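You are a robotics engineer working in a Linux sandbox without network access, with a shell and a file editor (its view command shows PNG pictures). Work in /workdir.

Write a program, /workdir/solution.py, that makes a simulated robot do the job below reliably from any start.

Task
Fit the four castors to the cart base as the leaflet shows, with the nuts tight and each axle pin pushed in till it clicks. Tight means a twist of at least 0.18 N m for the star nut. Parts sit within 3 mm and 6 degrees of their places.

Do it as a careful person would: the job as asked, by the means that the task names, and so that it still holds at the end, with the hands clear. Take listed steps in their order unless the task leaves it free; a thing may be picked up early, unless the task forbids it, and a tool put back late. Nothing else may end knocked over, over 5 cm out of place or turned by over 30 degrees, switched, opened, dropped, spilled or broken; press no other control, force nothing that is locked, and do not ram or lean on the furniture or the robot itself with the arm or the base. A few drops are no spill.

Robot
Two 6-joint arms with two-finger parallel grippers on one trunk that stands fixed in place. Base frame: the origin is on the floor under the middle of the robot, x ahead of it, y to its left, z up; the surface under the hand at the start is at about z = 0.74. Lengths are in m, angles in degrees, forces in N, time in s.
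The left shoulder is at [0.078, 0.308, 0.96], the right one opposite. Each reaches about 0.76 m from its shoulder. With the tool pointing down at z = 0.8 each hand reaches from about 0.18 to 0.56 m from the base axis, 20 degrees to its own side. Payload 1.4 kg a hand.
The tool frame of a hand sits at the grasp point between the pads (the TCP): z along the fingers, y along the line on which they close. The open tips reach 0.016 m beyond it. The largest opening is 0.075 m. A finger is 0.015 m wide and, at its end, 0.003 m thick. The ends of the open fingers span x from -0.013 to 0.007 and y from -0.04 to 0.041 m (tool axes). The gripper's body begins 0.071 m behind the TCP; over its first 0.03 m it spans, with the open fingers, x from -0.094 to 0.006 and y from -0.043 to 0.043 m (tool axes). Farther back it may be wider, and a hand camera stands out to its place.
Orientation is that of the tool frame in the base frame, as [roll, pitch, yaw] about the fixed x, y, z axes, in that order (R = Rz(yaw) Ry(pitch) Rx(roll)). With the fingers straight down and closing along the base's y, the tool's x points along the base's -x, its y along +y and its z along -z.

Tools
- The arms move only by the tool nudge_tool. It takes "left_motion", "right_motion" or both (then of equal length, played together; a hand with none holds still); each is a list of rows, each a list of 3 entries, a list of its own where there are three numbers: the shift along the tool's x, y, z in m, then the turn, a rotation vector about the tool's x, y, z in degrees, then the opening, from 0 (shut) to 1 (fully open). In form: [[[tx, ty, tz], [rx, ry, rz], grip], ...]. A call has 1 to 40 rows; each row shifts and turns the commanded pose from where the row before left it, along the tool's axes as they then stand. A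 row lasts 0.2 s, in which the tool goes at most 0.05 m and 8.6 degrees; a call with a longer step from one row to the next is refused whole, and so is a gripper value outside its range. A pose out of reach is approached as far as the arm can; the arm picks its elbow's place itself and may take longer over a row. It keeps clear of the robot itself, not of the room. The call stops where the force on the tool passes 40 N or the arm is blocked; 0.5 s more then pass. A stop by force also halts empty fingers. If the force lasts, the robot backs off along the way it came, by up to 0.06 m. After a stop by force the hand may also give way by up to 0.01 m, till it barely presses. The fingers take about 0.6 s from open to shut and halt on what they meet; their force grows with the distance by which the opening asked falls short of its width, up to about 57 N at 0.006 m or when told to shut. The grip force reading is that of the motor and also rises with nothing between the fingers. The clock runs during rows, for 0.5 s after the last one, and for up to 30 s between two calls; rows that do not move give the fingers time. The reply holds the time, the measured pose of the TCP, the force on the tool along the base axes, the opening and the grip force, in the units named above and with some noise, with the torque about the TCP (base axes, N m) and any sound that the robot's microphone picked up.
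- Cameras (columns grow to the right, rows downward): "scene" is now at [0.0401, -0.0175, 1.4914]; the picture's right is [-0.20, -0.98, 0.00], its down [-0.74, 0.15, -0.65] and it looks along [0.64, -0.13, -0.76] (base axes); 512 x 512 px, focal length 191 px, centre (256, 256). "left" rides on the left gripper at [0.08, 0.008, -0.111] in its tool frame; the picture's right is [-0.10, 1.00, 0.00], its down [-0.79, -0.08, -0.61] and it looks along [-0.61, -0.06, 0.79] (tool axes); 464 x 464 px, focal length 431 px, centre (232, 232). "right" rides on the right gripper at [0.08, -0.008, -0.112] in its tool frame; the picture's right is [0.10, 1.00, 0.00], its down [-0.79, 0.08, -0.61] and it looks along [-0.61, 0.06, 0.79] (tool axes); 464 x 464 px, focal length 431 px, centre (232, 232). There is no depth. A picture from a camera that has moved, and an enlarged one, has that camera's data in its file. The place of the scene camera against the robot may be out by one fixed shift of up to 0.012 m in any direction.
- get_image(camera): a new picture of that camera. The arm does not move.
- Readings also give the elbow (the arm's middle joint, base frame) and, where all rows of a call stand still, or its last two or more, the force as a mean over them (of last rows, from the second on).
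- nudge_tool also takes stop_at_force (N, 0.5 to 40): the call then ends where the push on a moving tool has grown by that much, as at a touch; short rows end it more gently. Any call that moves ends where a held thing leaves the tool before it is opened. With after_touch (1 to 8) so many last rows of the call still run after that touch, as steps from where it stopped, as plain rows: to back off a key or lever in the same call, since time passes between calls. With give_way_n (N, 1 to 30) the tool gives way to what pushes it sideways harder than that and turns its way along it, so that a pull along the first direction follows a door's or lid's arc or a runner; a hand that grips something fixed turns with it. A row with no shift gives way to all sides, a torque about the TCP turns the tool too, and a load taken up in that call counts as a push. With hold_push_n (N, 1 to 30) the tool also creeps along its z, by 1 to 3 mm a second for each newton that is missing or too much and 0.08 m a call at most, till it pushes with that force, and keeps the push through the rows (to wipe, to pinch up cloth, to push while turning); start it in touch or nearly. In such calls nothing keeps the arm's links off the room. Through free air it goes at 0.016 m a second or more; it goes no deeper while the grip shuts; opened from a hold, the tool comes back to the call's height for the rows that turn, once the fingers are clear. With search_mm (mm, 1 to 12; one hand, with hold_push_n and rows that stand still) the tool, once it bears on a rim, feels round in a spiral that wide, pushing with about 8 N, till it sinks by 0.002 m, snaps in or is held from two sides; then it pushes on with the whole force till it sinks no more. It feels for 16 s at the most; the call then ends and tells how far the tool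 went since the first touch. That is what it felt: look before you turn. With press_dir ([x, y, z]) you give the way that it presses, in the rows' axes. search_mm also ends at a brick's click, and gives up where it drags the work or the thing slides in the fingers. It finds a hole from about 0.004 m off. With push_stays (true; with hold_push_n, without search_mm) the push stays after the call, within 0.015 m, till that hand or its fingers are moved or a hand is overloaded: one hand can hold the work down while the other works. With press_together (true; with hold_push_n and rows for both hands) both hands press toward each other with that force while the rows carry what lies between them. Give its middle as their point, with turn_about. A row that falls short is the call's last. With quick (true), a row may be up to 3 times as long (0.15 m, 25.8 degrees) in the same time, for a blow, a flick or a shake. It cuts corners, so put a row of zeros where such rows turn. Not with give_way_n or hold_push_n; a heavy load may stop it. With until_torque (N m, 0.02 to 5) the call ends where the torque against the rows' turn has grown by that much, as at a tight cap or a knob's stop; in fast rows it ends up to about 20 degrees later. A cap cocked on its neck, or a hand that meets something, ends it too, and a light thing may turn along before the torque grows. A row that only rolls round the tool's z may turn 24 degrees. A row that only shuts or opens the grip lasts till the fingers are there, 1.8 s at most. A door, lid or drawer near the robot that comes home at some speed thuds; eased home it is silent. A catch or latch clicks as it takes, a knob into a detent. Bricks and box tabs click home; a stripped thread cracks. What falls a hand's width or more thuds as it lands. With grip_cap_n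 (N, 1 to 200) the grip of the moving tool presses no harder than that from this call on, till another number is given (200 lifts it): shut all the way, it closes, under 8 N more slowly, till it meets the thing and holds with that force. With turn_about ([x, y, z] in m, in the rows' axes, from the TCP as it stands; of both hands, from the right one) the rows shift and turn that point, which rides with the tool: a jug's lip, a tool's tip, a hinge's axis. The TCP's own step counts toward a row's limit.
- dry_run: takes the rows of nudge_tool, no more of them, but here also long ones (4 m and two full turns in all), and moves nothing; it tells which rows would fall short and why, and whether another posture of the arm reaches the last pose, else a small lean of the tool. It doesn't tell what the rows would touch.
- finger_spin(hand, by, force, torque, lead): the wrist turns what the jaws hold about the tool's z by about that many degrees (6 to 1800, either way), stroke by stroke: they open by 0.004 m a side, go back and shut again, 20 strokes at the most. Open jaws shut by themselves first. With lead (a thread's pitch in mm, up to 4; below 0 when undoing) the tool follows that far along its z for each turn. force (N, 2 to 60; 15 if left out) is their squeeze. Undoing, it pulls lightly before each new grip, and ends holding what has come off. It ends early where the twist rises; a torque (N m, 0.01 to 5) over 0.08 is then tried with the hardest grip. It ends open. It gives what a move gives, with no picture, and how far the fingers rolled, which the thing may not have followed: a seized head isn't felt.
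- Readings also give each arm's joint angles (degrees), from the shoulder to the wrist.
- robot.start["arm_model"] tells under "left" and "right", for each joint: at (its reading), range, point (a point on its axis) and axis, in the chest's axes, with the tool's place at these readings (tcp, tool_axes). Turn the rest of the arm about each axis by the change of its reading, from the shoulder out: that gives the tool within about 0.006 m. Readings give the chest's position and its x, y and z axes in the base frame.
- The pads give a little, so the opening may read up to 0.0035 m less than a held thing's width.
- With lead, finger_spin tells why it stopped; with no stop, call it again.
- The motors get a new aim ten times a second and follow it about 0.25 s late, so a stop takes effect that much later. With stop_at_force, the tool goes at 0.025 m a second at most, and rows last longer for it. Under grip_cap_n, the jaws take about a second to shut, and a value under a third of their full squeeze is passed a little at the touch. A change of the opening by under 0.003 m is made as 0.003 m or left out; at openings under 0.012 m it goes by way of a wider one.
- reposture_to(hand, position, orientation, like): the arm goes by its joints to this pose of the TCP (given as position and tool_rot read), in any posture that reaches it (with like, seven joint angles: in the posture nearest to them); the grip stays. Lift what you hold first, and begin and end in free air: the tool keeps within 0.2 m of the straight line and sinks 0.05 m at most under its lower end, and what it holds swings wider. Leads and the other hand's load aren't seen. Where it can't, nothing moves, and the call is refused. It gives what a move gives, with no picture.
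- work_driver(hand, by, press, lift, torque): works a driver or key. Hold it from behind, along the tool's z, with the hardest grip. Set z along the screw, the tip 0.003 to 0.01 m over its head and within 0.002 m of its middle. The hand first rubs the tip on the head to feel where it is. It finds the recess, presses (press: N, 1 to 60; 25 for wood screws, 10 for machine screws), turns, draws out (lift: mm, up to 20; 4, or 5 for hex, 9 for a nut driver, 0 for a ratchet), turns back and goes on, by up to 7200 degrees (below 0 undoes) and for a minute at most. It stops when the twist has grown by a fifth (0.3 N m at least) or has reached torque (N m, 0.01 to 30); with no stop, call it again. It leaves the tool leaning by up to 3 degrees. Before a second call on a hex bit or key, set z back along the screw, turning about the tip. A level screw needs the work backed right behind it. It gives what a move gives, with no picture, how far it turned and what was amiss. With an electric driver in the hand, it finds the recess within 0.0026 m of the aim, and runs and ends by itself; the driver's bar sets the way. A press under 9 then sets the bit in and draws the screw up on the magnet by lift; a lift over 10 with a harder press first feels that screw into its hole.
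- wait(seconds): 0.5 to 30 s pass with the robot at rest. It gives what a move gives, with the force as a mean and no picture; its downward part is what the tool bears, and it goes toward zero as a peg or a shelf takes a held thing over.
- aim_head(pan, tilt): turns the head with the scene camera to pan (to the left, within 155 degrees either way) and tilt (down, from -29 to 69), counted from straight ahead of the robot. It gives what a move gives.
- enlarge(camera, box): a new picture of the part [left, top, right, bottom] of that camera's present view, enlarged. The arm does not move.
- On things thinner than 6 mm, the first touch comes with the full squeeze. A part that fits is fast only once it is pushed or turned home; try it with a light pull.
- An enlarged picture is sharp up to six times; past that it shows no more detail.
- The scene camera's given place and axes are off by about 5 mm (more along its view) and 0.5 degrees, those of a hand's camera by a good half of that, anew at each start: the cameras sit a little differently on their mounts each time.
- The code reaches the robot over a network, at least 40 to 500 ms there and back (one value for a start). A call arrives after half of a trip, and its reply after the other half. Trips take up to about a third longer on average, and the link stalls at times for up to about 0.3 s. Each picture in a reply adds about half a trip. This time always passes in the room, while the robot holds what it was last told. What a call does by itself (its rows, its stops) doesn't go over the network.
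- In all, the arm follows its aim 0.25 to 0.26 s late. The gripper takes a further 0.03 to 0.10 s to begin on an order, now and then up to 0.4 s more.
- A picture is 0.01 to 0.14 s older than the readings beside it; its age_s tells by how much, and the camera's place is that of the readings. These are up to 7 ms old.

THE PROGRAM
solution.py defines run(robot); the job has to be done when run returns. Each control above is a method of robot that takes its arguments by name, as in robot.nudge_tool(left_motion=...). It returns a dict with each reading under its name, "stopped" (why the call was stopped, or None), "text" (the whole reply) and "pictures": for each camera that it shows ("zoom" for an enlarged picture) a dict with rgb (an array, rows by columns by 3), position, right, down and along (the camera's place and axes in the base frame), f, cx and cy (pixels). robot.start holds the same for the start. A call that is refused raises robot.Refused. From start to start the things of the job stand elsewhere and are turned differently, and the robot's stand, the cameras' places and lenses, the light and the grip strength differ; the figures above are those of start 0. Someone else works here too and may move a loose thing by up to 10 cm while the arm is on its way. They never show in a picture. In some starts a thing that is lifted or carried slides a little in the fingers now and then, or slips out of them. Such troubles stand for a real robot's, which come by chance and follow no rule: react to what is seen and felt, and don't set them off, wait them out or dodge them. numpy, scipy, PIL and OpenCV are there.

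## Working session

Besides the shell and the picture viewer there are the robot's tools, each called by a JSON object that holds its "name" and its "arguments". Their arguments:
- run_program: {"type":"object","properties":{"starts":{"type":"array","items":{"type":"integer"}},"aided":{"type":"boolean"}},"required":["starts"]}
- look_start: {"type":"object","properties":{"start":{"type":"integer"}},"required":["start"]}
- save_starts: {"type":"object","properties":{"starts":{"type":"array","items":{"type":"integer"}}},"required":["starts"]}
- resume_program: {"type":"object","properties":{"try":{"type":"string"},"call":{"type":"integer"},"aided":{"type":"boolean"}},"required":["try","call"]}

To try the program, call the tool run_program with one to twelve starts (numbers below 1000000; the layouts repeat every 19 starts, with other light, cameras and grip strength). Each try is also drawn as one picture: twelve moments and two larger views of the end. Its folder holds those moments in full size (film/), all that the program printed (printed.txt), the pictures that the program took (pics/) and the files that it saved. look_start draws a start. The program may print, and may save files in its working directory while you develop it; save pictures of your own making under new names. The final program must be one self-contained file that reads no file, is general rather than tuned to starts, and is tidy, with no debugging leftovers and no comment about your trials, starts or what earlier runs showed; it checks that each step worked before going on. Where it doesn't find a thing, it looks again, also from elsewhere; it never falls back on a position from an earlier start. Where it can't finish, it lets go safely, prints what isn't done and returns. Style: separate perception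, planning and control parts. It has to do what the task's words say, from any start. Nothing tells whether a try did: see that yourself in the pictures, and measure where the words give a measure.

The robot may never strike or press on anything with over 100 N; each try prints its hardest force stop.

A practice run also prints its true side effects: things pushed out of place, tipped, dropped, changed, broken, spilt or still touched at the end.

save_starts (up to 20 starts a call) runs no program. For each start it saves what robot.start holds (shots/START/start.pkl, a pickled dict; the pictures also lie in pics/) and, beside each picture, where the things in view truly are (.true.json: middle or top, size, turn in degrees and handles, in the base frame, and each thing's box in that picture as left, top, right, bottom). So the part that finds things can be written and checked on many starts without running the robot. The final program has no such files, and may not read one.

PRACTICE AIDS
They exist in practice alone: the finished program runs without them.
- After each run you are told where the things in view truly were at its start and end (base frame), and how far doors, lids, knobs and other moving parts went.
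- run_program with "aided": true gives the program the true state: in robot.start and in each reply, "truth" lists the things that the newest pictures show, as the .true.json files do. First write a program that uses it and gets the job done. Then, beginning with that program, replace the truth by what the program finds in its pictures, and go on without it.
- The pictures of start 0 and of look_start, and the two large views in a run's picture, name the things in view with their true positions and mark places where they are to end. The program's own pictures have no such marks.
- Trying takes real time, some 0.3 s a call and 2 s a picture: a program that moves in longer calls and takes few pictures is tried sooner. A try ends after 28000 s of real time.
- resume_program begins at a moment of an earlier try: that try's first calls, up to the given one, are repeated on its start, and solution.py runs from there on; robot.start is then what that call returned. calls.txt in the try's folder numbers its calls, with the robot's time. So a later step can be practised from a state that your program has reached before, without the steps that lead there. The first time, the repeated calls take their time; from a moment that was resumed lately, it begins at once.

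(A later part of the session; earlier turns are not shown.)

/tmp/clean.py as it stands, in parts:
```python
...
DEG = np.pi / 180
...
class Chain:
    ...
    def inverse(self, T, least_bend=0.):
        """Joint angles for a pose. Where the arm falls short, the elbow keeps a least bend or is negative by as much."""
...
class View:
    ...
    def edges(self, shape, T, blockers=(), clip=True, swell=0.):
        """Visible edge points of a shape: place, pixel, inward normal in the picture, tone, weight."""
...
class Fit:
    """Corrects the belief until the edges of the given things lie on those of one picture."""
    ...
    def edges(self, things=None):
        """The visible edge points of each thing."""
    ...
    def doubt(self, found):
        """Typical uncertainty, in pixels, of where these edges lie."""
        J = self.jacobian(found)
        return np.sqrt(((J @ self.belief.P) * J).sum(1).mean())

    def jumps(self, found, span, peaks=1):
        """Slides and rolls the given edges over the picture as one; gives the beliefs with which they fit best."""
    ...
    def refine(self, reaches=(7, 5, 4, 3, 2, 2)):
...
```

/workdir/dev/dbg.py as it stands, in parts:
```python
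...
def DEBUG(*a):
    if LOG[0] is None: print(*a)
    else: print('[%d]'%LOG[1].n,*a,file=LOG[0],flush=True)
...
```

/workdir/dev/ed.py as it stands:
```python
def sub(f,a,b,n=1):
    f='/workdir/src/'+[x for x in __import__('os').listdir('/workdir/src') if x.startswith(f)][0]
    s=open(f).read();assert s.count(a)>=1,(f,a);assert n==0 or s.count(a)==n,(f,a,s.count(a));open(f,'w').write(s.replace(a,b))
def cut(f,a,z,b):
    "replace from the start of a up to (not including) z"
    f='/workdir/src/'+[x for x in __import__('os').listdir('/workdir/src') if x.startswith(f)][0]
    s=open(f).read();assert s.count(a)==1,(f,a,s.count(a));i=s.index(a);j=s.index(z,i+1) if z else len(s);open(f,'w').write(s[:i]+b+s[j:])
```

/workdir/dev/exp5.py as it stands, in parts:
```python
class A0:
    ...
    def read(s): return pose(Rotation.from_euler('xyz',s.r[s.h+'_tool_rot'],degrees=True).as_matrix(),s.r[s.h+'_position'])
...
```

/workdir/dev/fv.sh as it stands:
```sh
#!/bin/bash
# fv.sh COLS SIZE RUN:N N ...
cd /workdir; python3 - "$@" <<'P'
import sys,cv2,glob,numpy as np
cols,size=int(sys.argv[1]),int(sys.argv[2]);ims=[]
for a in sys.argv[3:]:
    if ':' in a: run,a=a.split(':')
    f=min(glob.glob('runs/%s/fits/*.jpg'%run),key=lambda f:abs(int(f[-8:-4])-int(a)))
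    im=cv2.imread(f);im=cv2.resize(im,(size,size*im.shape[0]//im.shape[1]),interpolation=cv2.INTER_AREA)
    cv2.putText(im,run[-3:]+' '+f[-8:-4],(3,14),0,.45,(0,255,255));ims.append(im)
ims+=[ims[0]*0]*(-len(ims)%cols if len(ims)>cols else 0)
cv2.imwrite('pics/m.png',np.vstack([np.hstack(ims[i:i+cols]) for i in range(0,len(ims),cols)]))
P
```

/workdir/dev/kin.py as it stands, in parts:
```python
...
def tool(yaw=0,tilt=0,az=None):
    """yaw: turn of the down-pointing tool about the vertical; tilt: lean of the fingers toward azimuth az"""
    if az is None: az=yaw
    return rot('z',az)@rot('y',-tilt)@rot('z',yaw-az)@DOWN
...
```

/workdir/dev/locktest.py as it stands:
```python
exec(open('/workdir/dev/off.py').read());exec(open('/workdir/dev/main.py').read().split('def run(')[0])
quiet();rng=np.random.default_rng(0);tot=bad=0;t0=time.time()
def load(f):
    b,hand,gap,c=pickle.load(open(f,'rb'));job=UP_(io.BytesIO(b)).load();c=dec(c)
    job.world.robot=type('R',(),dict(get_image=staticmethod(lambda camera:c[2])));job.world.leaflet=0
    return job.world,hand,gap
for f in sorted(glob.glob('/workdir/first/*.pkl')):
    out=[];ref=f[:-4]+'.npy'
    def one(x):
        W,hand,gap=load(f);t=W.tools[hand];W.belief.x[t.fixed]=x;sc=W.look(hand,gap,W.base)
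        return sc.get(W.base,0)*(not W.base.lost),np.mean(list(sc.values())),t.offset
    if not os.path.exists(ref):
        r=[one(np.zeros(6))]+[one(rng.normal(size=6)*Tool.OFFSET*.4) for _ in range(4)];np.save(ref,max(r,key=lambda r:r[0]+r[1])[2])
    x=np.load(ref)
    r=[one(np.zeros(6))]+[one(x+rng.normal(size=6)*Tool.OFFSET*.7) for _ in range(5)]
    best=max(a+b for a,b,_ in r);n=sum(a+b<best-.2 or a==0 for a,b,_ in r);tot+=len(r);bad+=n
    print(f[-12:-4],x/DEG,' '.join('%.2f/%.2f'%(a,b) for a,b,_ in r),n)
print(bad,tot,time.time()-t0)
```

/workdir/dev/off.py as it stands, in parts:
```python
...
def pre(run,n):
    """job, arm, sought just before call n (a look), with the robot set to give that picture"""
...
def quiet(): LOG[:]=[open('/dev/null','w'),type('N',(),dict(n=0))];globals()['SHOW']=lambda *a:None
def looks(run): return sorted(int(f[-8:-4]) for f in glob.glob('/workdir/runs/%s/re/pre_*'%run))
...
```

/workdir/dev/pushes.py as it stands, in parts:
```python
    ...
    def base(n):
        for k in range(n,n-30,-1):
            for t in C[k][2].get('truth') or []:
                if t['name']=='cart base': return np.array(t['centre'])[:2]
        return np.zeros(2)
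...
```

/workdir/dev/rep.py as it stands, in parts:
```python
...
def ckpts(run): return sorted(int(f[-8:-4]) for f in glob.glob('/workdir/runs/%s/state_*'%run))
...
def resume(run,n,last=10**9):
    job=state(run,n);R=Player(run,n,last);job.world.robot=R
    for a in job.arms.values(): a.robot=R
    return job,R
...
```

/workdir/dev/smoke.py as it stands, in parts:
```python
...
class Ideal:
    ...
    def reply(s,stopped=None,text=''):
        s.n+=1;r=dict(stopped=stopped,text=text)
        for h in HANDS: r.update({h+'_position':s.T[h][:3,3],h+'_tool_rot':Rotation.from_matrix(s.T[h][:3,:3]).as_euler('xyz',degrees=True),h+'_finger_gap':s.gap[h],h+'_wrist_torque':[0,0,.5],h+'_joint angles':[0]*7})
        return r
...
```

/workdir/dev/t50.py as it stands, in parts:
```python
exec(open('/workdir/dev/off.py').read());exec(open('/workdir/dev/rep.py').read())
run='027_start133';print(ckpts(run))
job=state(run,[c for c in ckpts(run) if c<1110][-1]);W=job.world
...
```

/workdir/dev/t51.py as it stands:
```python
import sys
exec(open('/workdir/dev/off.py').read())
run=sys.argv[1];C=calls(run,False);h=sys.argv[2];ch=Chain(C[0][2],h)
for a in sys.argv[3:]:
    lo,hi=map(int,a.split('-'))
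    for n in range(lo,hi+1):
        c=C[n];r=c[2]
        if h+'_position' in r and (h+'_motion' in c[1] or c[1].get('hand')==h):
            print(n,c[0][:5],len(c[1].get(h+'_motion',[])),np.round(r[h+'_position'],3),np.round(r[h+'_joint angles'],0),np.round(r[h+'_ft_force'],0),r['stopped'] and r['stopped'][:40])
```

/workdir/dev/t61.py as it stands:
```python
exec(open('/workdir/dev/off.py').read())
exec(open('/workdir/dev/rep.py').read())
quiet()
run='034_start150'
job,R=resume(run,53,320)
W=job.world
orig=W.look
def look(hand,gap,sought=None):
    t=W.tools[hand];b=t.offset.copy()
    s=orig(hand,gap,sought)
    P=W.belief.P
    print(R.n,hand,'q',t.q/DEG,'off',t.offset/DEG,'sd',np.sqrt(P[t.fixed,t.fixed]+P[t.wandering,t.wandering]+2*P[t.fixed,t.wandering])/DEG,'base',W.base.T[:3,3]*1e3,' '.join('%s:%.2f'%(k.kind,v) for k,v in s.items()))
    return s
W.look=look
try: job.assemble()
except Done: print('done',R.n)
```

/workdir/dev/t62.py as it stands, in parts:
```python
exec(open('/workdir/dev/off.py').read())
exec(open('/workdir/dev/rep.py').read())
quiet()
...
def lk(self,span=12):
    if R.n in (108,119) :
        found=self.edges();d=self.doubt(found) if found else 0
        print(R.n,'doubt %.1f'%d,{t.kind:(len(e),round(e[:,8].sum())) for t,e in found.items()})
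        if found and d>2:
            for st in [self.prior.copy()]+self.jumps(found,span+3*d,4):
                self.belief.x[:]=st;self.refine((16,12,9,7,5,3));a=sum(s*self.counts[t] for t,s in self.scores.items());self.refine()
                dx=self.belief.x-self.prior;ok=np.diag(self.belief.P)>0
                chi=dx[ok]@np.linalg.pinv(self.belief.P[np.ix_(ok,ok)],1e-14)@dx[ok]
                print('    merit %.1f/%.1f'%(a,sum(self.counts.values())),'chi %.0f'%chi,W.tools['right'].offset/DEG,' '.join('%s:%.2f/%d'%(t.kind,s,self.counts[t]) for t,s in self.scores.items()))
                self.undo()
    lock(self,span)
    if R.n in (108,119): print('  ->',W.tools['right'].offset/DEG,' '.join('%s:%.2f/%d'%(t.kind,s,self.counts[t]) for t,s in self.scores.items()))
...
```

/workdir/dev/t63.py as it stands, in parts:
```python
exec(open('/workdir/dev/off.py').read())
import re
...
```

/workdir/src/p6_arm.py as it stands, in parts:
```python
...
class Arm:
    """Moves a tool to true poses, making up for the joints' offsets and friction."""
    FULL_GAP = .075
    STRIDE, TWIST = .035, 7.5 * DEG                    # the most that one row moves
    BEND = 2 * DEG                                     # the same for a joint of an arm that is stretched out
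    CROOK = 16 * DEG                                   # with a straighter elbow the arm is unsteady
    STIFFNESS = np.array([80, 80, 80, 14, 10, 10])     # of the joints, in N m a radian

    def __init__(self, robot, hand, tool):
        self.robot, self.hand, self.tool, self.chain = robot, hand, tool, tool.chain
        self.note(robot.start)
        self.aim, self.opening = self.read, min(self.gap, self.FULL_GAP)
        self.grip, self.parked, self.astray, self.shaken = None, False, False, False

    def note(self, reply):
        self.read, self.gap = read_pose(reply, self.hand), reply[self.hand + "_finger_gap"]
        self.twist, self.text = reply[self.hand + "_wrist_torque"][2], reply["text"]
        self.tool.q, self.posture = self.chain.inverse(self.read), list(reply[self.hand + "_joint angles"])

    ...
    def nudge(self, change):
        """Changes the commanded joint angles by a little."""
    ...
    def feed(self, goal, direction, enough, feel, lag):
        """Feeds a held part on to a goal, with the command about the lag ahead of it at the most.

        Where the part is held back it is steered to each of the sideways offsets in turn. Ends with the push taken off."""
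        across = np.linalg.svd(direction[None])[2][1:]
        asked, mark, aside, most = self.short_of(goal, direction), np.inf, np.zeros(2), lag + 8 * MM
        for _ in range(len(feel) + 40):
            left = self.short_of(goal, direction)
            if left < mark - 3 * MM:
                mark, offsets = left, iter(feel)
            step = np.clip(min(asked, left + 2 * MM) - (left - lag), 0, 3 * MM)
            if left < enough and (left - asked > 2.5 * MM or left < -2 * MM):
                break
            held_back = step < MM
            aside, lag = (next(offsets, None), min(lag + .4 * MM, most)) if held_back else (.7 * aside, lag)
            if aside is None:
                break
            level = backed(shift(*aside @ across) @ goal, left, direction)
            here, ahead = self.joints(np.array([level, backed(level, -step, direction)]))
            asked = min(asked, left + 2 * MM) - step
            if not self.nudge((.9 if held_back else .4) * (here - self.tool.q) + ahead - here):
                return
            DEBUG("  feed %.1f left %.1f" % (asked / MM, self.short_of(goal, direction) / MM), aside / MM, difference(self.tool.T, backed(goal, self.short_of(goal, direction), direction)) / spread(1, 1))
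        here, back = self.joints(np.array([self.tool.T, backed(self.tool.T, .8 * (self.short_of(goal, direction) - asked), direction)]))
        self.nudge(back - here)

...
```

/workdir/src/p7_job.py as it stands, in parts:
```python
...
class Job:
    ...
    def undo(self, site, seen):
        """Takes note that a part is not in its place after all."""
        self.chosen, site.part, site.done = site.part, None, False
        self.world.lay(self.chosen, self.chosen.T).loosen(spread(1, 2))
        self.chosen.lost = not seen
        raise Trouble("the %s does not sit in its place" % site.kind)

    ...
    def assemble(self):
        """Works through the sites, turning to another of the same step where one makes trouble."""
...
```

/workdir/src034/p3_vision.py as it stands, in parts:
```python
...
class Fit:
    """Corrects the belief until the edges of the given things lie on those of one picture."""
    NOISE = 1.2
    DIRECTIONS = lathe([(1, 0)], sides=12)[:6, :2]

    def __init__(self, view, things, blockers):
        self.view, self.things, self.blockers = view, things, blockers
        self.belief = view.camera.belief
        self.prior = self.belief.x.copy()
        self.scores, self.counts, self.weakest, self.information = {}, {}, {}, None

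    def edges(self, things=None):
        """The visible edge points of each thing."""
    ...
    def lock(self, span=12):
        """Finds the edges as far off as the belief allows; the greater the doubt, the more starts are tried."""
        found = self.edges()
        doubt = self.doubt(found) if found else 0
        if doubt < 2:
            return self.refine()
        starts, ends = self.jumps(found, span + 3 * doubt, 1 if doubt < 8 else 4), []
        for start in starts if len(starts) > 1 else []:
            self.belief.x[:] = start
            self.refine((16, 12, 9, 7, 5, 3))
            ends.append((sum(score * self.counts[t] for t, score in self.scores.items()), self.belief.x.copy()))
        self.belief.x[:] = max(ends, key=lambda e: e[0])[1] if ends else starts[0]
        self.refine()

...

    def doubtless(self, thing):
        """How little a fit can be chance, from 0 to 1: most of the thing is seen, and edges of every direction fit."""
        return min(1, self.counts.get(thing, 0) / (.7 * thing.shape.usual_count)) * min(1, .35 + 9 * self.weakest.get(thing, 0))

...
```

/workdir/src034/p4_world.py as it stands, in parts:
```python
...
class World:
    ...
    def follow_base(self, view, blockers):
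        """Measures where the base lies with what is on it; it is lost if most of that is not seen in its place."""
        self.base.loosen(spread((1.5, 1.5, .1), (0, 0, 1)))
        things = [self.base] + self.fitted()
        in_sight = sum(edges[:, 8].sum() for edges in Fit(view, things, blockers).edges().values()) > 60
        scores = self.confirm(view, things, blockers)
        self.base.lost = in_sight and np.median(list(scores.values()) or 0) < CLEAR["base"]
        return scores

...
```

```bash
cd /workdir && awk -F'[][]' '$2>=625 && $2<=715' runs/034_start155/log.txt | grep -v settle | cut -c1-170; python3 dev/t51.py 034_start155 right 640-690 | cut -c1-110 | awk 'NR%2==0'
```

```text
[625]   feed 11.1 left 13.4 [0. 0.] [-0.57  0.57  0.   -0.02  0.17 -0.13]
[626]   feed 8.4 left 13.1 [0. 0.] [-0.48  0.87  0.   -0.02  0.17 -0.03]
[627]   feed 8.1 left 11.8 [0. 0.] [-0.78  1.28  0.    0.18  0.16 -0.03]
[628]   feed 6.4 left 11.0 [0. 0.] [-0.8   1.68  0.    0.29  0.35  0.01]
[629]   feed 5.6 left 8.5 [0. 0.] [-1.7   2.38  0.    0.49  0.25 -0.07]
[630]   feed 2.7 left 8.0 [0. 0.] [-1.7   2.48  0.    0.49  0.25 -0.07]
[631]   feed 2.2 left 6.2 [0. 0.] [-1.92  3.08  0.    0.69  0.53  0.04]
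[632]   feed -0.0 left 5.0 [0. 0.] [-2.51  3.08  0.    0.79  0.53  0.04]
[633]   feed -1.2 left 4.7 [0. 0.] [-2.51  3.28  0.    0.79  0.53  0.04]
[634]   feed -1.5 left 4.7 [0. 0.] [-2.12  3.38  0.    0.69  0.53  0.04]
[635]   feed -1.9 left 4.7 [0. 0.] [-2.5   2.77  0.    0.69  0.53  0.04]
[636]   feed -2.3 left 4.5 [0. 0.] [-2.31  2.77  0.    0.59  0.53  0.05]
[637]   feed -2.9 left 4.4 [1.5 0. ] [-1.34  3.28  0.    0.49  0.44  0.07]
[638]   feed -3.4 left 4.4 [0.75 1.3 ] [-2.2   2.48  0.    0.39  0.25 -0.07]
[639]   feed -3.8 left 4.3 [-0.75  1.3 ] [-2.39  2.17  0.    0.38  0.24  0.03]
[640]   feed -4.3 left 4.1 [-1.5  0. ] [-2.38  1.97  0.    0.38  0.24  0.03]
[641]   feed -4.9 left 4.3 [-0.75 -1.3 ] [-2.28  1.77  0.    0.38  0.24  0.03]
[642]   feed -5.1 left 4.2 [ 0.75 -1.3 ] [-0.93  2.49  0.    0.59  0.63  0.12]
[643]   feed -5.6 left 4.2 [3. 0.] [-1.12  2.18  0.    0.39  0.44  0.08]
[644]   feed -6.0 left 4.2 [1.5 2.6] [-2.08  1.67  0.    0.08  0.06 -0.  ]
[645]   feed -6.4 left 4.2 [-1.5  2.6] [-2.28  1.47  0.    0.08  0.16 -0.03]
[646]   feed -6.8 left 4.0 [-3.  0.] [-2.27  1.17  0.    0.18  0.15 -0.03]
[647]   feed -7.4 left 3.6 [-1.5 -2.6] [-1.29  1.19  0.    0.59  0.53  0.05]
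[648]   feed -8.2 left 3.6 [ 1.5 -2.6] [-0.99  1.39  0.    0.69  0.53  0.04]
[650] look fork*:0.23 base:0.44 pad:0.84 pad:0.71 pad:0.54 fork:0.73 fork:0.61
[650] entered fork left 4.6 [4.09 0.24 4.56] 1.2 
[651]   feed 1.9 left 4.6 [0. 0.] [-1.25  3.8   0.    0.94  1.03  0.14]
[652]   feed -0.4 left 4.5 [0. 0.] [-1.15  3.71  0.    0.94  0.93  0.07]
[653]   feed -0.5 left 4.5 [0. 0.] [-1.23  3.4   0.    0.43  0.46  0.12]
[654]   feed -0.9 left 4.3 [0. 0.] [-1.03  3.4   0.    0.22  0.28  0.08]
[655]   feed -1.5 left 4.2 [0. 0.] [-1.22  3.2   0.    0.32  0.17  0.11]
[656]   feed -2.0 left 4.1 [1.5 0. ] [-1.01  3.    0.    0.32  0.17  0.11]
[657]   feed -2.5 left 4.0 [0.75 1.3 ] [-1.57  2.51  0.    0.62 -0.04  0.16]
[658]   feed -3.0 left 4.1 [-0.75  1.3 ] [-1.46  2.31  0.    0.62 -0.13  0.19]
[659]   feed -3.3 left 3.9 [-1.5  0. ] [-1.26  2.21  0.    0.62 -0.04  0.16]
[660]   feed -3.9 left 3.4 [-0.75 -1.3 ] [-0.08  1.73  0.    0.83  0.25  0.27]
[661]   feed -4.8 left 3.1 [ 0.75 -1.3 ] [0.6  1.82 0.   0.63 0.35 0.35]
[662]   feed -5.5 left 3.1 [3. 0.] [0.78 1.82 0.   0.42 0.36 0.35]
[663]   feed -5.9 left 2.8 [1.5 2.6] [ 0.6   1.6   0.   -0.59 -0.57  0.27]
[664]   feed -6.6 left 2.6 [-1.5  2.6] [ 0.12  1.3   0.   -0.59 -0.48  0.24]
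[665]   feed -7.2 left 2.4 [-3.  0.] [ 0.36  0.53  0.    0.42 -0.22  0.12]
[666]   feed -7.8 left 2.3 [-1.5 -2.6] [0.75 0.24 0.   0.72 0.15 0.2 ]
[667]   feed -8.3 left 2.5 [ 1.5 -2.6] [0.85 0.34 0.   0.72 0.06 0.03]
[669] look fork*:0.30 base:0.22 pad:0.82 pad:0.60 pad:0.30 fork:0.72 fork:0.57
[669] entered fork left 2.4 [ 1.53 -2.17  2.42] 0.8 
[673] slid fork 0.26 -> 0.53 [-5.8   0.84 -3.76 -1.33 -9.68  0.1 ]
[673] look fork:0.53 pin:0.53 nut:0.37 base*:0.31 pad:0.64 pad:0.76 pad:0.76 pad:0.82 fork:0.54 fork:0.62
[675]   glide 39.2 left 38.5 [-0.88 -0.39  0.    0.18  0.24  0.18]
[676]   glide 34.8 left 36.2 [ 0.79 -0.28  0.    0.18  0.24  0.28]
[677]   glide 30.5 left 32.6 [ 2.61 -2.65  0.   -0.22 -0.14 -0.06]
[679] look fork*:0.53 base:0.41 pad:0.76 pad:0.79 pad:0.72 pad:0.75 fork:0.78 fork:0.67
[680]   glide 26.2 left 23.1 [-2.05  1.99  0.    0.51  0.42  0.22]
[681]   glide 21.8 left 22.2 [ 0.66 -0.37  0.   -0.09 -0.17  0.2 ]
[682]   glide 17.5 left 18.7 [ 0.15 -0.06  0.   -0.19 -0.26 -0.08]
[683] look fork*:0.58 base:0.62 pad:0.79 pad:0.75 fork:0.78 fork:0.55
[683] gate fork [-0.  0.  0.] [-1.21 -2.52 19.54] 0.5 
[684]   feed 16.5 left 15.7 [0. 0.] [ 0.44  1.    0.   -0.01 -0.11  0.11]
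[685]   feed 13.5 left 14.9 [0. 0.] [ 0.54  1.1   0.   -0.01 -0.11  0.11]
[686]   feed 10.5 left 14.5 [0. 0.] [ 0.05  0.9   0.   -0.01 -0.1  -0.09]
[687]   feed 9.5 left 13.6 [0. 0.] [-0.14  0.9   0.    0.19 -0.   -0.11]
[688]   feed 8.2 left 13.6 [0. 0.] [-0.33  0.69  0.    0.19 -0.01 -0.11]
[689]   feed 8.2 left 12.1 [0. 0.] [-0.25  1.2   0.    0.29  0.1  -0.12]
[690]   feed 6.3 left 11.6 [0. 0.] [-0.25  1.4   0.    0.39  0.1  -0.12]
[691]   feed 5.8 left 10.2 [0. 0.] [ 0.15  0.61  0.    0.09 -0.   -0.1 ]
[692]   feed 4.0 left 10.0 [0. 0.] [-0.04  0.41  0.    0.09 -0.   -0.1 ]
[693]   feed 3.8 left 9.9 [0. 0.] [-0.15  0.5   0.   -0.01  0.09  0.19]
[694]   feed 3.3 left 9.9 [0. 0.] [-0.15  0.5   0.   -0.01  0.09  0.19]
[695]   feed 2.9 left 9.9 [1.5 0. ] [-0.24  0.4   0.    0.09 -0.12  0.21]
[696]   feed 2.5 left 9.2 [0.75 1.3 ] [-0.43  0.21  0.   -0.01 -0.   -0.1 ]
[697]   feed 1.4 left 8.8 [0.53 0.91] [-0.54  0.31  0.   -0.01 -0.   -0.1 ]
[698]   feed 1.0 left 8.7 [0. 0.] [-0.35  0.51  0.   -0.01 -0.01 -0.  ]
[699]   feed 0.5 left 8.7 [0. 0.] [-0.44  0.41  0.   -0.01 -0.   -0.1 ]
[700]   feed 0.1 left 8.7 [0. 0.] [-0.35  0.61  0.   -0.01 -0.01 -0.  ]
[701]   feed -0.3 left 8.8 [1.5 0. ] [-0.06  0.91  0.   -0.01 -0.   -0.  ]
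[702]   feed -0.6 left 8.3 [0.75 1.3 ] [-0.55  0.6   0.   -0.01 -0.01 -0.  ]
[703]   feed -1.5 left 8.2 [-0.75  1.3 ] [-0.74  0.4   0.   -0.01 -0.01 -0.1 ]
[704]   feed -2.0 left 7.7 [-1.5  0. ] [-0.73  0.4   0.    0.09 -0.02  0.1 ]
[705]   feed -2.9 left 5.4 [-0.75 -1.3 ] [-0.63  0.4   0.    0.49  0.28  0.15]
[706]   feed -5.6 left 5.3 [-0.53 -0.91] [-0.53  0.4   0.    0.59  0.38  0.14]
[707]   feed -5.7 left 5.3 [0. 0.] [-0.43  0.3   0.    0.49  0.28  0.05]
[708]   feed -6.1 left 5.3 [0. 0.] [-0.44  0.31  0.    0.29  0.18  0.07]
[709]   feed -6.5 left 5.4 [0. 0.] [-0.54  0.31  0.    0.09 -0.01  0.1 ]
[710]   feed -6.8 left 5.3 [1.5 0. ] [ 0.41  1.42  0.   -0.11 -0.21  0.23]
[711]   feed -7.3 left 5.3 [0.75 1.3 ] [-0.85  0.61  0.   -0.31 -0.41  0.06]
[712]   feed -7.7 left 5.0 [-0.75  1.3 ] [-0.94  0.41  0.   -0.11 -0.21  0.03]
[713]   feed -8.0 left 5.0 [-1.5  0. ] [-0.74  0.31  0.   -0.01 -0.11  0.01]
[714]   feed -8.0 left 5.0 [-0.75 -1.3 ] [-0.53  0.21  0.    0.19  0.09 -0.02]
[715]   feed -8.0 left 5.0 [ 0.75 -1.3 ] [0.15 0.41 0.   0.39 0.29 0.05]
```

```bash
cd /workdir && python3 - <<'EOF'
exec(open('/workdir/dev/ed.py').read())
sub('p3','''    NOISE = 1.2
''','''    NOISE = 1.2
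    CHANCE = .3   # the score that edges may reach in a wrong place
''')
sub('p3','''ends.append((sum(score * self.counts[t] for t, score in self.scores.items()), self.belief.x.copy()))''',
'''ends.append((self.evidence(), self.belief.x.copy()))''')
sub('p3','''    def doubtless(self, thing):''','''    def evidence(self):
        """How many more edge points fit than would by chance."""
        return sum(max(score - self.CHANCE, .1 * score) * self.counts[t] for t, score in self.scores.items())

    def doubtless(self, thing):''')
sub('p4','''self.base.lost = in_sight and np.median''','''self.base.lost = bool(in_sight or scores) and np.median''')
sub('p6','''    STIFFNESS = ''','''    JAMMED = 20                                        # in N; a part that is fed and takes more is caught on something
    STIFFNESS = ''')
sub('p6','''        self.twist, self.text = reply[self.hand + "_wrist_torque"][2], reply["text"]
''','''        self.force, self.twist = np.linalg.norm(reply[self.hand + "_ft_force"]), reply[self.hand + "_wrist_torque"][2]
        self.text = reply["text"]
''')
sub('p6','''        across = np.linalg.svd(direction[None])[2][1:]
''','''        across, lead = np.linalg.svd(direction[None])[2][1:], self.chain.inverse(self.aim) - self.tool.q
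''')
sub('p6','''                return
            DEBUG("  feed''','''                return
            if self.force > self.JAMMED:
                DEBUG("JAMMED", self.force)
                self.nudge(self.tool.q + lead - self.chain.inverse(self.aim))
                return
            DEBUG("  feed''')
EOF
cat > dev/t64.py <<'EOF'
exec(open('/workdir/dev/off.py').read())
quiet()
import random
runs=sys.argv[1].split(',');T0=time.time();LIM=float(sys.argv[2])
cur=[None];stat=Counter()
def lk(self,span=12):
    found=self.edges();d=self.doubt(found) if found else 0
    if d<2: return self.refine()
    starts,ends=self.jumps(found,span+3*d,1 if d<8 else 4),[]
    for st in starts if len(starts)>1 else []:
        self.belief.x[:]=st;self.refine((16,12,9,7,5,3))
        ends.append((sum(s*self.counts[t] for t,s in self.scores.items()),self.evidence(),self.belief.x.copy(),' '.join('%s:%.2f/%d'%(t.kind,s,self.counts[t]) for t,s in self.scores.items())))
    if ends:
        a=max(ends,key=lambda e:e[0]);b=max(ends,key=lambda e:e[1]);stat['multi']+=1
        if np.abs(a[2]-b[2]).max()>.3*DEG: stat['differ']+=1;print(cur[0],'doubt %.0f'%d,'\n   old',a[3],'\n   new',b[3],flush=True)
    self.belief.x[:]=b[2] if ends else starts[0]
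    self.refine()
Fit.lock=lk
for r in runs:
    run='027_start'+r;L=looks(run);t1=time.time()
    for n in L:
        if time.time()-t1>LIM/len(runs): break
        try:
            job,arm,sought=pre(run,n)
            if arm is None: continue
            quiet();Fit.lock=lk
            t=job.world.tools[arm.hand]
            if np.linalg.norm(t.q-t.seen_at)<.5: continue
            cur[0]=(run,n);stat['looks']+=1
            job.world.look(arm.hand,arm.gap,sought if sought is job.world.base else None)
        except Exception as e: stat[repr(e)[:60]]+=1
print(stat)
EOF
(timeout 500 python3 dev/t64.py 122,123,124,125,126,127 300 > /tmp/t64a.txt 2>&1 &) ; timeout 500 python3 dev/t64.py 128,129,130,131,132,133 300 > /tmp/t64b.txt 2>&1; sleep 15; cat /tmp/t64a.txt /tmp/t64b.txt | cut -c1-220
```

```text
('027_start126', 927) doubt 16 
   old board:0.39/29 base:0.76/65 pad:0.81/55 pad:0.74/65 fork:0.58/86 fork:0.11/159 
   new board:0.47/19 base:0.74/64 pad:0.83/55 pad:0.78/65 fork:0.58/86 fork:0.11/143
('027_start126', 1004) doubt 15 
   old board:0.47/15 base:0.67/59 pad:0.78/103 fork:0.24/128 
   new board:0.47/15 base:0.67/59 pad:0.78/104 fork:0.21/130
('027_start126', 1025) doubt 14 
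   old board:0.64/47 base:0.63/66 pad:0.82/59 pad:0.82/73 fork:0.56/216 fork:0.11/181 
   new board:0.65/48 base:0.64/65 pad:0.82/59 pad:0.82/73 fork:0.57/215 fork:0.10/176
('027_start126', 1051) doubt 15 
   old board:0.37/12 base:0.61/52 pad:0.83/12 pad:0.84/51 fork:0.28/206 
   new board:0.12/12 base:0.67/52 pad:0.86/13 pad:0.83/51 fork:0.27/216
Counter({'looks': 39, 'multi': 21, 'differ': 4})
('027_start133', 1251) doubt 17 
   old board:0.61/43 
   new board:0.62/42
Counter({'looks': 40, 'multi': 20, 'differ': 1})
```

```bash
cd /workdir && (SRC=src034 timeout 560 python3 dev/locktest.py > /tmp/lo.txt 2>&1 &); timeout 560 python3 dev/locktest.py > /tmp/ln.txt 2>&1; sleep 5; tail -3 /tmp/lo.txt | cut -c1-200; tail -3 /tmp/ln.txt | cut -c1-200; python3 dev/t61.py | tail -3 | cut -c1-250
```

```text
/109left [ 0.38 -0.14 -0.11  1.18 -1.22  0.91] 0.65/0.67 0.64/0.66 0.65/0.66 0.65/0.66 0.64/0.67 0.65/0.66 0
109right [ 0.87  0.49 -0.95  1.53  2.18 -1.67] 0.63/0.72 0.63/0.72 0.63/0.72 0.63/0.72 0.63/0.72 0.63/0.72 0
10 120 473.9000356197357
/109left [ 0.38 -0.14 -0.11  1.18 -1.22  0.91] 0.65/0.67 0.64/0.66 0.65/0.66 0.65/0.66 0.64/0.67 0.65/0.66 0
109right [ 0.87  0.49 -0.95  1.53  2.18 -1.67] 0.63/0.72 0.63/0.72 0.63/0.72 0.63/0.72 0.63/0.72 0.63/0.72 0
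9 120 473.1729471683502
104 right q [40.42 44.78 62.2  66.56  6.32 38.3 ] off [ 0.21 -0.01  0.02  0.47  0.27  2.28] sd [0.21 0.47 0.82 0.45 0.2  0.36] base [432.39  -4.07 749.81] pad:0.78 base:0.66
108 right q [ 25.34  55.92  33.88  85.11  -8.83 -66.95] off [ 0.26 -0.22  0.1   0.58  0.33  2.47] sd [0.23 0.54 0.96 0.51 0.27 0.34] base [432.05  -7.84 749.81] pad:0.78 fork:0.86 fork:0.70 base:0.69
done 110
```

```bash
cd /workdir && awk -F'[][]' '$2>=505 && $2<=560' runs/034_start151/log.txt | grep -vE "settle|glide|feed" | cut -c1-200; awk -F'[][]' '$2>=750 && $2<=775' runs/034_start149/log.txt | grep -vE "settle|glide|feed" | cut -c1-200; dev/fv.sh 3 340 034_start151:532 034_start151:543 034_start149:759
```

```text
[510] look base:0.68 pad:0.72 pad:0.71 pad:0.77 fork*:0.52
[510] pick fork [ 0.4  -0.01  0.8 ] (1, -1) start 0.2 total 0.5 right grip 3 10 0
[515] look board:0.65 base:0.81 pad:0.80 pad:0.80 pad:0.75 pad:0.68 fork:0.78 fork:0.69 fork*:0.62
[515] hover change [-0.52 -0.25  0.01 -0.04 -0.01 -0.04]
[521] look base:0.74 pad:0.89 pad:0.74 pad:0.78 pad:0.72 fork*:0.56
[525] gripped fork gap 27.4 short 0.5
[528] look fork*:0.54 base:0.73 pad:0.79 pad:0.77 pad:0.83 pad:0.78 fork:0.73
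[528] held fork 0.54 gap 27.4 vs grip [-0.07  0.1   0.73  0.01  0.07 -0.1 ]
[528] drop fork 0.2 0 [ 0.52 -0.11]
[532] look fork:0.62 board:0.44 fork:0.30 base*:0.21 pad:0.09 pad:0.18 pad:0.03 pad:0.00
[532] TROUBLE the base is no longer where it was
[538] adopt base 1 0 [0.73 0.23 0.21 0.27 0.17]
[538] survey board:0.64 fork:0.63 fork:0.59 fork:0.59 base:0.76 pad:0.81 pad:0.80 pad:0.78 pad:0.84 wheel:0.73 wheel:0.74 wheel:0.74 wheel:0.71 pin:0.73 pin:0.68 pin:0.75 pin:0.74 nut:0.77 nut:0.76 nu
[540] look fork*:0.58 board:0.48 pin:0.73 nut:0.67 nut:0.60
[540] held fork 0.58 gap 27.4 vs grip [-0.07 -0.02  0.67  0.13 -0.01 -0.01]
[540] drop fork 2.2 0 [ 0.52 -0.11]
[543] look fork:0.63 board:0.62 fork:0.33 base*:0.18 pad:0.12 pad:0.31 pad:0.03 pad:0.04
[543] TROUBLE the base is no longer where it was
[549] adopt base 1 0 [0.73 0.23 0.2  0.27 0.16]
[549] survey board:0.63 fork:0.63 fork:0.59 fork:0.58 base:0.77 pad:0.81 pad:0.81 pad:0.79 pad:0.85 wheel:0.73 wheel:0.74 wheel:0.76 wheel:0.71 pin:0.72 pin:0.68 pin:0.75 pin:0.75 nut:0.78 nut:0.75 nu
[551] look fork*:0.57 board:0.50 pin:0.57 nut:0.67 nut:0.64
[551] held fork 0.57 gap 27.4 vs grip [-0.09 -0.07  0.65  0.16  0.07  0.06]
[551] drop fork 4.2 0 [ 0.51 -0.11]
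[554] look fork:0.63 board:0.63 fork:0.65 base*:0.75 pad:0.73 pad:0.69 pad:0.76
[560] look fork*:0.63 board:0.52 base:0.80 pad:0.71 pad:0.87 pad:0.78
[752] gripped nut gap 25.2 short -0.9
[755] look nut*:0.64 board:0.79 pin:0.68 pin:0.52 pin:0.40 nut:0.61 nut:0.70
[755] held nut 0.64 gap 25.2 vs grip [-0.56  0.1  -0.91 -0.09 -0.44  0.06]
[755] drop nut 0.0 0 [0.49 0.09]
[759] slid nut 0.50 -> 0.66 [-0.3  -0.02  0.32  3.12  0.4   3.8 ]
[759] look nut:0.67 board:0.81 base*:0.25 pad:0.72 fork:0.66
[765] look nut*:0.65 board:0.81 base:0.40 pad:0.69 fork:0.67
[769] look nut*:0.64 board:0.81 base:0.53 pad:0.62 fork:0.68
[769] gate nut [0. 0. 0.] [-1.69 -0.47 12.18] 0.3 
```

View /workdir/pics/m.png

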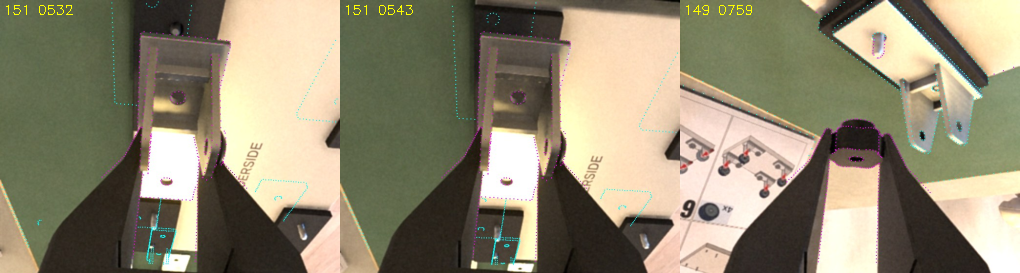

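```bash
cd /workdir && cat > dev/t65.py <<'EOF'
exec(open('/workdir/dev/off.py').read())
exec(open('/workdir/dev/rep.py').read())
quiet()
run,upto=sys.argv[1],int(sys.argv[2])
job,R=resume(run,max(c for c in ckpts(run) if c<upto-1),upto+1)
W=job.world
for a in job.arms.values(): a.force=0
lock=Fit.lock
def lk(self,span=12):
    if R.n==upto :
        found=self.edges();d=self.doubt(found) if found else 0
        print(R.n,'doubt %.1f'%d,{t.kind:(len(e),round(e[:,8].sum())) for t,e in found.items()})
        if found and d>2:
            for st in [self.prior.copy()]+self.jumps(found,span+3*d,4):
                self.belief.x[:]=st;self.refine((16,12,9,7,5,3));a=self.evidence();self.refine()
                print('    merit %.1f/%.1f'%(a,sum(self.counts.values())),W.tools['right'].offset/DEG,' '.join('%s:%.2f/%d'%(t.kind,s,self.counts[t]) for t,s in self.scores.items()))
                self.undo()
    lock(self,span)
    if R.n==upto: print('  ->',W.tools['right'].offset/DEG,' '.join('%s:%.2f/%d'%(t.kind,s,self.counts[t]) for t,s in self.scores.items()))
Fit.lock=lk
try: job.assemble()
except Done: print('done',R.n)
EOF
python3 dev/t65.py 034_start151 532
```

```text
532 doubt 0.9 {'fork': (246, 216)}
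  -> [-1.74  0.71 -0.54  2.65 -1.42 -3.12] fork:0.62/216
532 doubt 10.5 {'board': (26, 26), 'fork': (69, 56)}
    merit 32.3/92.0 [-1.68  0.63 -0.59  2.78 -1.75 -2.95] board:0.62/28 fork:0.77/64
    merit 32.2/92.0 [-1.68  0.63 -0.59  2.78 -1.75 -2.96] board:0.62/28 fork:0.77/64
    merit 25.2/100.5 [-1.62  0.54 -0.64  2.62 -1.95 -2.91] board:0.36/28 fork:0.68/72
    merit 30.1/92.0 [-1.68  0.63 -0.59  2.78 -1.75 -2.95] board:0.62/28 fork:0.77/64
    merit 7.2/218.5 [-1.27 -2.34 -1.23  6.95 -3.35 -3.4 ] board:0.44/34 fork:0.30/178 fork:0.11/6
  -> [-1.68  0.63 -0.59  2.78 -1.75 -2.96] board:0.62/28 fork:0.77/64
532 doubt 3.9 {'base': (53, 53), 'pad': (13, 13)}
    merit 111.4/246.0 [-1.52  0.6  -0.51  2.58 -1.65 -2.91] base:0.75/60 pad:0.73/69 pad:0.72/50 pad:0.78/55 pad:0.85/12
    merit 111.4/246.0 [-1.52  0.6  -0.51  2.58 -1.65 -2.91] base:0.75/60 pad:0.73/69 pad:0.72/50 pad:0.78/55 pad:0.85/12
    merit 26.5/235.0 [-1.75  0.73 -0.66  2.72 -1.81 -3.18] base:0.39/44 pad:0.50/83 pad:0.63/44 pad:0.44/49 pad:0.43/15
    merit 30.7/246.0 [-1.29  0.49 -0.38  2.5  -1.49 -2.54] base:0.35/65 pad:0.50/66 pad:0.57/47 pad:0.40/61 pad:0.50/7
  -> [-1.52  0.61 -0.51  2.58 -1.65 -2.91] base:0.75/60 pad:0.73/69 pad:0.73/50 pad:0.78/55 pad:0.85/12
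done 534
```

```bash
cd /workdir && cat final.sh && cat dev/smoke.py | head -40 && ./final.sh && wc -l solution.py && python3 -m py_compile solution.py && (python3 -m pyflakes solution.py 2>&1 | head); grep -nE "DEBUG|HEARD|SHOW|TRUE\(|truth|open\(|pickle|start [0-9]|trial|runs?/" solution.py | head; grep -n "#" solution.py | cut -c1-170 | head -70
```

```text
#!/bin/bash
# final.sh [OUT]: the program without its development lines
cd /workdir; python3 - "${1:-solution.py}" <<'P'
import ast,glob,sys
s=''.join(open(f).read() for f in sorted(glob.glob('src/p*.py')))
drop=set()
for n in ast.walk(ast.parse(s)):
    if isinstance(n,ast.Expr) and isinstance(n.value,ast.Call) and getattr(n.value.func,'id','') in('DEBUG','SHOW','HEARD'):
        drop|=set(range(n.lineno,n.end_lineno+1))
s=''.join(l for k,l in enumerate(s.splitlines(True),1) if k not in drop)
tree=ast.parse(s);assert not any(w in s for w in('DEBUG','SHOW','HEARD','TRUE'))
for f in ast.walk(tree):
    if isinstance(f,ast.FunctionDef):
        names=[n for n in ast.walk(f) if isinstance(n,ast.Name)]
        for v in {n.id for n in names if isinstance(n.ctx,ast.Store)}|{a.arg for a in f.args.args}:
            if v not in('_','self') and not any(n.id==v and isinstance(n.ctx,ast.Load) for n in names): print('unused',f.name,v)
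used={n.id for n in ast.walk(tree) if isinstance(n,ast.Name) and isinstance(n.ctx,ast.Load)}|{n.attr for n in ast.walk(tree) if isinstance(n,ast.Attribute) and isinstance(n.ctx,ast.Load)}
for n in ast.walk(tree):
    k=n.name if isinstance(n,(ast.FunctionDef,ast.ClassDef)) else n.id if isinstance(n,ast.Name) and n.id.isupper() else n.attr if isinstance(n,ast.Attribute) else None
    if k and k not in used and not k.startswith('__') and k!='run': print('never read',k)
open(sys.argv[1],'w').write(s);print(len(s.splitlines()),'lines; longest',max(map(len,s.splitlines())))
P
"""smoke.py RUN: the whole job from the first checkpoint on an ideal robot with no pictures"""
exec(open('/workdir/dev/off.py').read());exec(open('/workdir/dev/rep.py').read())
run_=sys.argv[1];job=state(run_,ckpts(run_)[0]);W=job.world
class Ideal:
    class Refused(Exception): pass
    def __init__(s): s.n=0;s.T={h:a.aim for h,a in job.arms.items()};s.gap={h:a.gap for h,a in job.arms.items()};s.turns=0;s.rows=0
    def reply(s,stopped=None,text=''):
        s.n+=1;r=dict(stopped=stopped,text=text)
        for h in HANDS: r.update({h+'_position':s.T[h][:3,3],h+'_tool_rot':Rotation.from_matrix(s.T[h][:3,:3]).as_euler('xyz',degrees=True),h+'_finger_gap':s.gap[h],h+'_wrist_torque':[0,0,.5],h+'_joint angles':[0]*7})
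        return r
    def wait(s,seconds): return s.reply()
    def reposture_to(s,hand,position,orientation,like): return s.reply()
    def nudge_tool(s,**k):
        for h in HANDS:
            rows=k.get(h+'_motion',[]);s.rows+=len(rows);assert len(rows)<=40
            for t,r,g in rows:
                assert np.linalg.norm(t)<=.05 and np.linalg.norm(r)<=8.6 and 0<=g<=1,(t,r,g)
                s.T[h]=s.T[h]@pose(exp_rot(np.array(r)*DEG),t);s.gap[h]=max(g*.075,WIDTH[0] if g<.7 or WIDTH[0]>.05 else 0)
        if 'until_torque' in k:
            s.turns+=1
            if s.turns%4==0: return s.reply('torque')
        return s.reply(text='snap')
WIDTH=[0]
R=Ideal();W.robot=R
for a in job.arms.values(): a.robot=R;a.astray=True;a.shaken=False;a.posture=[0]*7
LOG[:]=[open('/tmp/smoke.txt','w'),R]
def look(s,hand,gap,sought=None):
    R.n+=1
    if sought: sought.sighted=True
    if sought in s.fitted('nut') and R.turns%4==0 and R.turns>look.t: look.t=R.turns;sought.put(next(x for x in s.sites if x.part is sought).T,s.base,0)
    return {t:.8 for t in s.standing()+[s.held(hand)] if t}
look.t=0;World.look=look;World.survey=lambda s:{t:.4 if t.kind=='fork' else .8 for t in s.standing()}
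take=Job.take
def take2(s,part,pick,*a): WIDTH[0]=pick.grip.width-.001;return take(s,part,pick,*a)
Job.take=take2
sq=Job.squeeze
def sq2(s,site): WIDTH[0]=.045;return sq(s,site)
Job.squeeze=sq2
t=time.time()
try: job.assemble()
2468 lines; longest 144
2468 solution.py
python3.13: No module named pyflakes
748:        trials, moves, beliefs = [], [], []
751:            trial = edges.copy()
752:            trial[:, 3:5] += move
753:            trials += [(score, move + slid) for score, slid in self.view.slide(trial, span, 150, min(peaks, 2))]
754:        for _, move in sorted(trials, key=lambda t: -t[0]):
1023:        def merit(trial):
1024:            distance = min(away(trial[-1], thing) for thing in things)
1025:            return trial[0] - .1 * (distance > apart) - .1 * (distance > .13)
17:# ---------------------------------------------------------------- geometry
87:# ---------------------------------------------------------------- kinematics
152:# ---------------------------------------------------------------- models of the kit (drawn in mm)
154:ANY, DARK, RED, BLUE, GLOSSY = range(5)   # how a surface stands out from what lies behind it
339:FINGER = np.array([   # z, x of the straight edge, x of the flared edge, inner face, outer face
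357:SYMMETRY = dict(   # the half turns that leave a thing as it is, and the axis about which any turn serves as well
418:# ---------------------------------------------------------------- perception: what is believed
444:    SWELL = dict(pin=.03, nut=.012, wheel=.003, fork=.002)   # how much larger or smaller light may make a thing look
536:# ---------------------------------------------------------------- perception: pictures
548:    HAND_ROWS = 365   # a hand camera sees only the gripper below this row
677:    CHANCE = .3   # the score that edges may reach in a wrong place
811:# ---------------------------------------------------------------- perception: the workplace
814:WALL = .6   # the room may end this far beside the middle of the board
816:RESTS = dict(   # the usual ways a thing lies: its turn from upright, the period and the step of its heading
836:CLEAR = dict(board=.25, base=.3, pad=.35, fork=.3, wheel=.35, pin=.35, nut=.35, finger=.3)   # least score of a true fit
837:SURE = .52                                                                                     # score beyond doubt
875:    # -- what lies where
963:    # -- finding things in a picture
1071:    # -- the head camera
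1170:    # -- the hand cameras
1258:# ---------------------------------------------------------------- planning: room for the hand
1275:CAMERA_POINTS = block((-12, 0, 12), (-12, 12), (-24, -12, 0)) * MM   # the housing, in the camera's axes
1314:# ---------------------------------------------------------------- planning: grips
1362:PINCHES = dict(   # where a part can be pinched however it lies: place, axis, width and the opening to come with
1368:PIN_PROUD, NUT_PROUD = 10 * MM, 6.4 * MM   # pins and nuts are let go this far from home, then squeezed in or run down
1369:GATES = dict(   # how far from where it is let go a part first meets what it goes onto
1372:RUN_UP = 26 * MM                           # the joints' friction settles over this much of a straight approach
1381:SETTLES = dict(pad=25, fork=45, nut=22, wheel=8, pin=25)   # let go within so many degrees of upright, a part ends upright
1415:# ---------------------------------------------------------------- planning: which hand takes a part where
1436:    CARRY = 6.   # the cost of one more carry
1454:        across = -np.sign(tool.chain.root[1]) * q[..., 0] / DEG   # reaching across, the arm comes near the trunk
1716:# ---------------------------------------------------------------- control: one arm
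1736:    STRIDE, TWIST = .035, 7.5 * DEG                    # the most that one row moves
1737:    BEND = 2 * DEG                                     # the same for a joint of an arm that is stretched out
1738:    CROOK = 16 * DEG                                   # with a straighter elbow the arm is unsteady
1739:    JAMMED = 20                                        # in N; a part that is fed and takes more is caught on something
1740:    STIFFNESS = np.array([80, 80, 80, 14, 10, 10])     # of the joints, in N m a radian
1918:# ---------------------------------------------------------------- control: the job
1926:LAGS = dict(pad=5 * MM, fork=5 * MM, nut=4 * MM, wheel=8 * MM)                          # how hard a part is fed
1927:ENOUGH = dict(pad=1.5 * MM, fork=1.5 * MM, nut=2 * MM, wheel=2 * MM, pin=6.5 * MM)      # how near counts as gone in
1928:PIN_AIMS = np.outer((.2, 2), UP) * MM   # a pin is offered at these heights in turn, as its tip sinks once it has missed
1929:PIN_CAUGHT = 13 * MM                # with no more than this to go, a pin is through the near cheek
1943:    # -- getting about
2054:    # -- bringing things within reach
2111:    # -- taking and leaving parts
2222:    # -- fitting parts
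2326:            if site.misfit(nut.T)[0][2] < -3 * MM:   # only upside down do its lobes come so low
2392:    # -- the whole
```

```bash
cd /workdir && sed -i "s/h+'_wrist_torque':\[0,0,.5\]/h+'_wrist_torque':[0,0,.5],h+'_ft_force':[0,0,25*(s.n%97==0)]/" dev/smoke.py && timeout 550 python3 dev/smoke.py 027_start130 | tail -5; grep -c JAMMED /tmp/smoke.txt; diff -r src src034; cp -r src src035
```

```text
027_start130 pad:++++ fork:++++ nut:++++ wheel:++++ pin:++++ 57 goes 1304 calls 3547 rows 11 s
4
diff -r src/p3_vision.py src034/p3_vision.py
262d261
<     CHANCE = .3   # the score that edges may reach in a wrong place
357c356
<             ends.append((self.evidence(), self.belief.x.copy()))
---
>             ends.append((sum(score * self.counts[t] for t, score in self.scores.items()), self.belief.x.copy()))
376,379d374
< 
<     def evidence(self):
<         """How many more edge points fit than would by chance."""
<         return sum(max(score - self.CHANCE, .1 * score) * self.counts[t] for t, score in self.scores.items())
diff -r src/p4_world.py src034/p4_world.py
420c420
<         self.base.lost = bool(in_sight or scores) and np.median(list(scores.values()) or 0) < CLEAR["base"]
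---
>         self.base.lost = in_sight and np.median(list(scores.values()) or 0) < CLEAR["base"]
diff -r src/p6_arm.py src034/p6_arm.py
27d26
<     JAMMED = 20                                        # in N; a part that is fed and takes more is caught on something
38,39c37
<         self.force, self.twist = np.linalg.norm(reply[self.hand + "_ft_force"]), reply[self.hand + "_wrist_torque"][2]
<         self.text = reply["text"]
---
>         self.twist, self.text = reply[self.hand + "_wrist_torque"][2], reply["text"]
153c151
<         across, lead = np.linalg.svd(direction[None])[2][1:], self.chain.inverse(self.aim) - self.tool.q
---
>         across = np.linalg.svd(direction[None])[2][1:]
170,173d167
<                 return
<             if self.force > self.JAMMED:
<                 DEBUG("JAMMED", self.force)
<                 self.nudge(self.tool.q + lead - self.chain.inverse(self.aim))
```

```bash
cd /workdir && sed -n '1,4p;900,903p' runs/034_start150/calls.txt | cut -c1-260; cat runs/034_start150/printed.txt | tail -8 | cut -c1-300; md5sum solution.py; head -16 solution.py
```

```text
1 3.3 s nudge_tool
2 5.2 s nudge_tool
3 6.6 s aim_head
4 7.2 s get_image
900 1338.2 s wait
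901 1338.7 s get_image
902 1340.5 s nudge_tool
903 1343.4 s nudge_tool
pad:++++ fork:++++ nut:++++ wheel:++++ pin:++++ effort 84 2076 calls 9250 s
66832bec309f0d1e3bdd926cfc510a49  solution.py
"""Fits four castors to a cart base: pads, forks, star nuts, wheels and axle pins."""
from collections import Counter
from contextlib import suppress
from copy import copy
from itertools import combinations, product

import cv2
import numpy as np
from scipy.spatial import ConvexHull
from scipy.spatial.transform import Rotation

MM = 1e-3
DEG = np.pi / 180
HANDS = ("left", "right")
```

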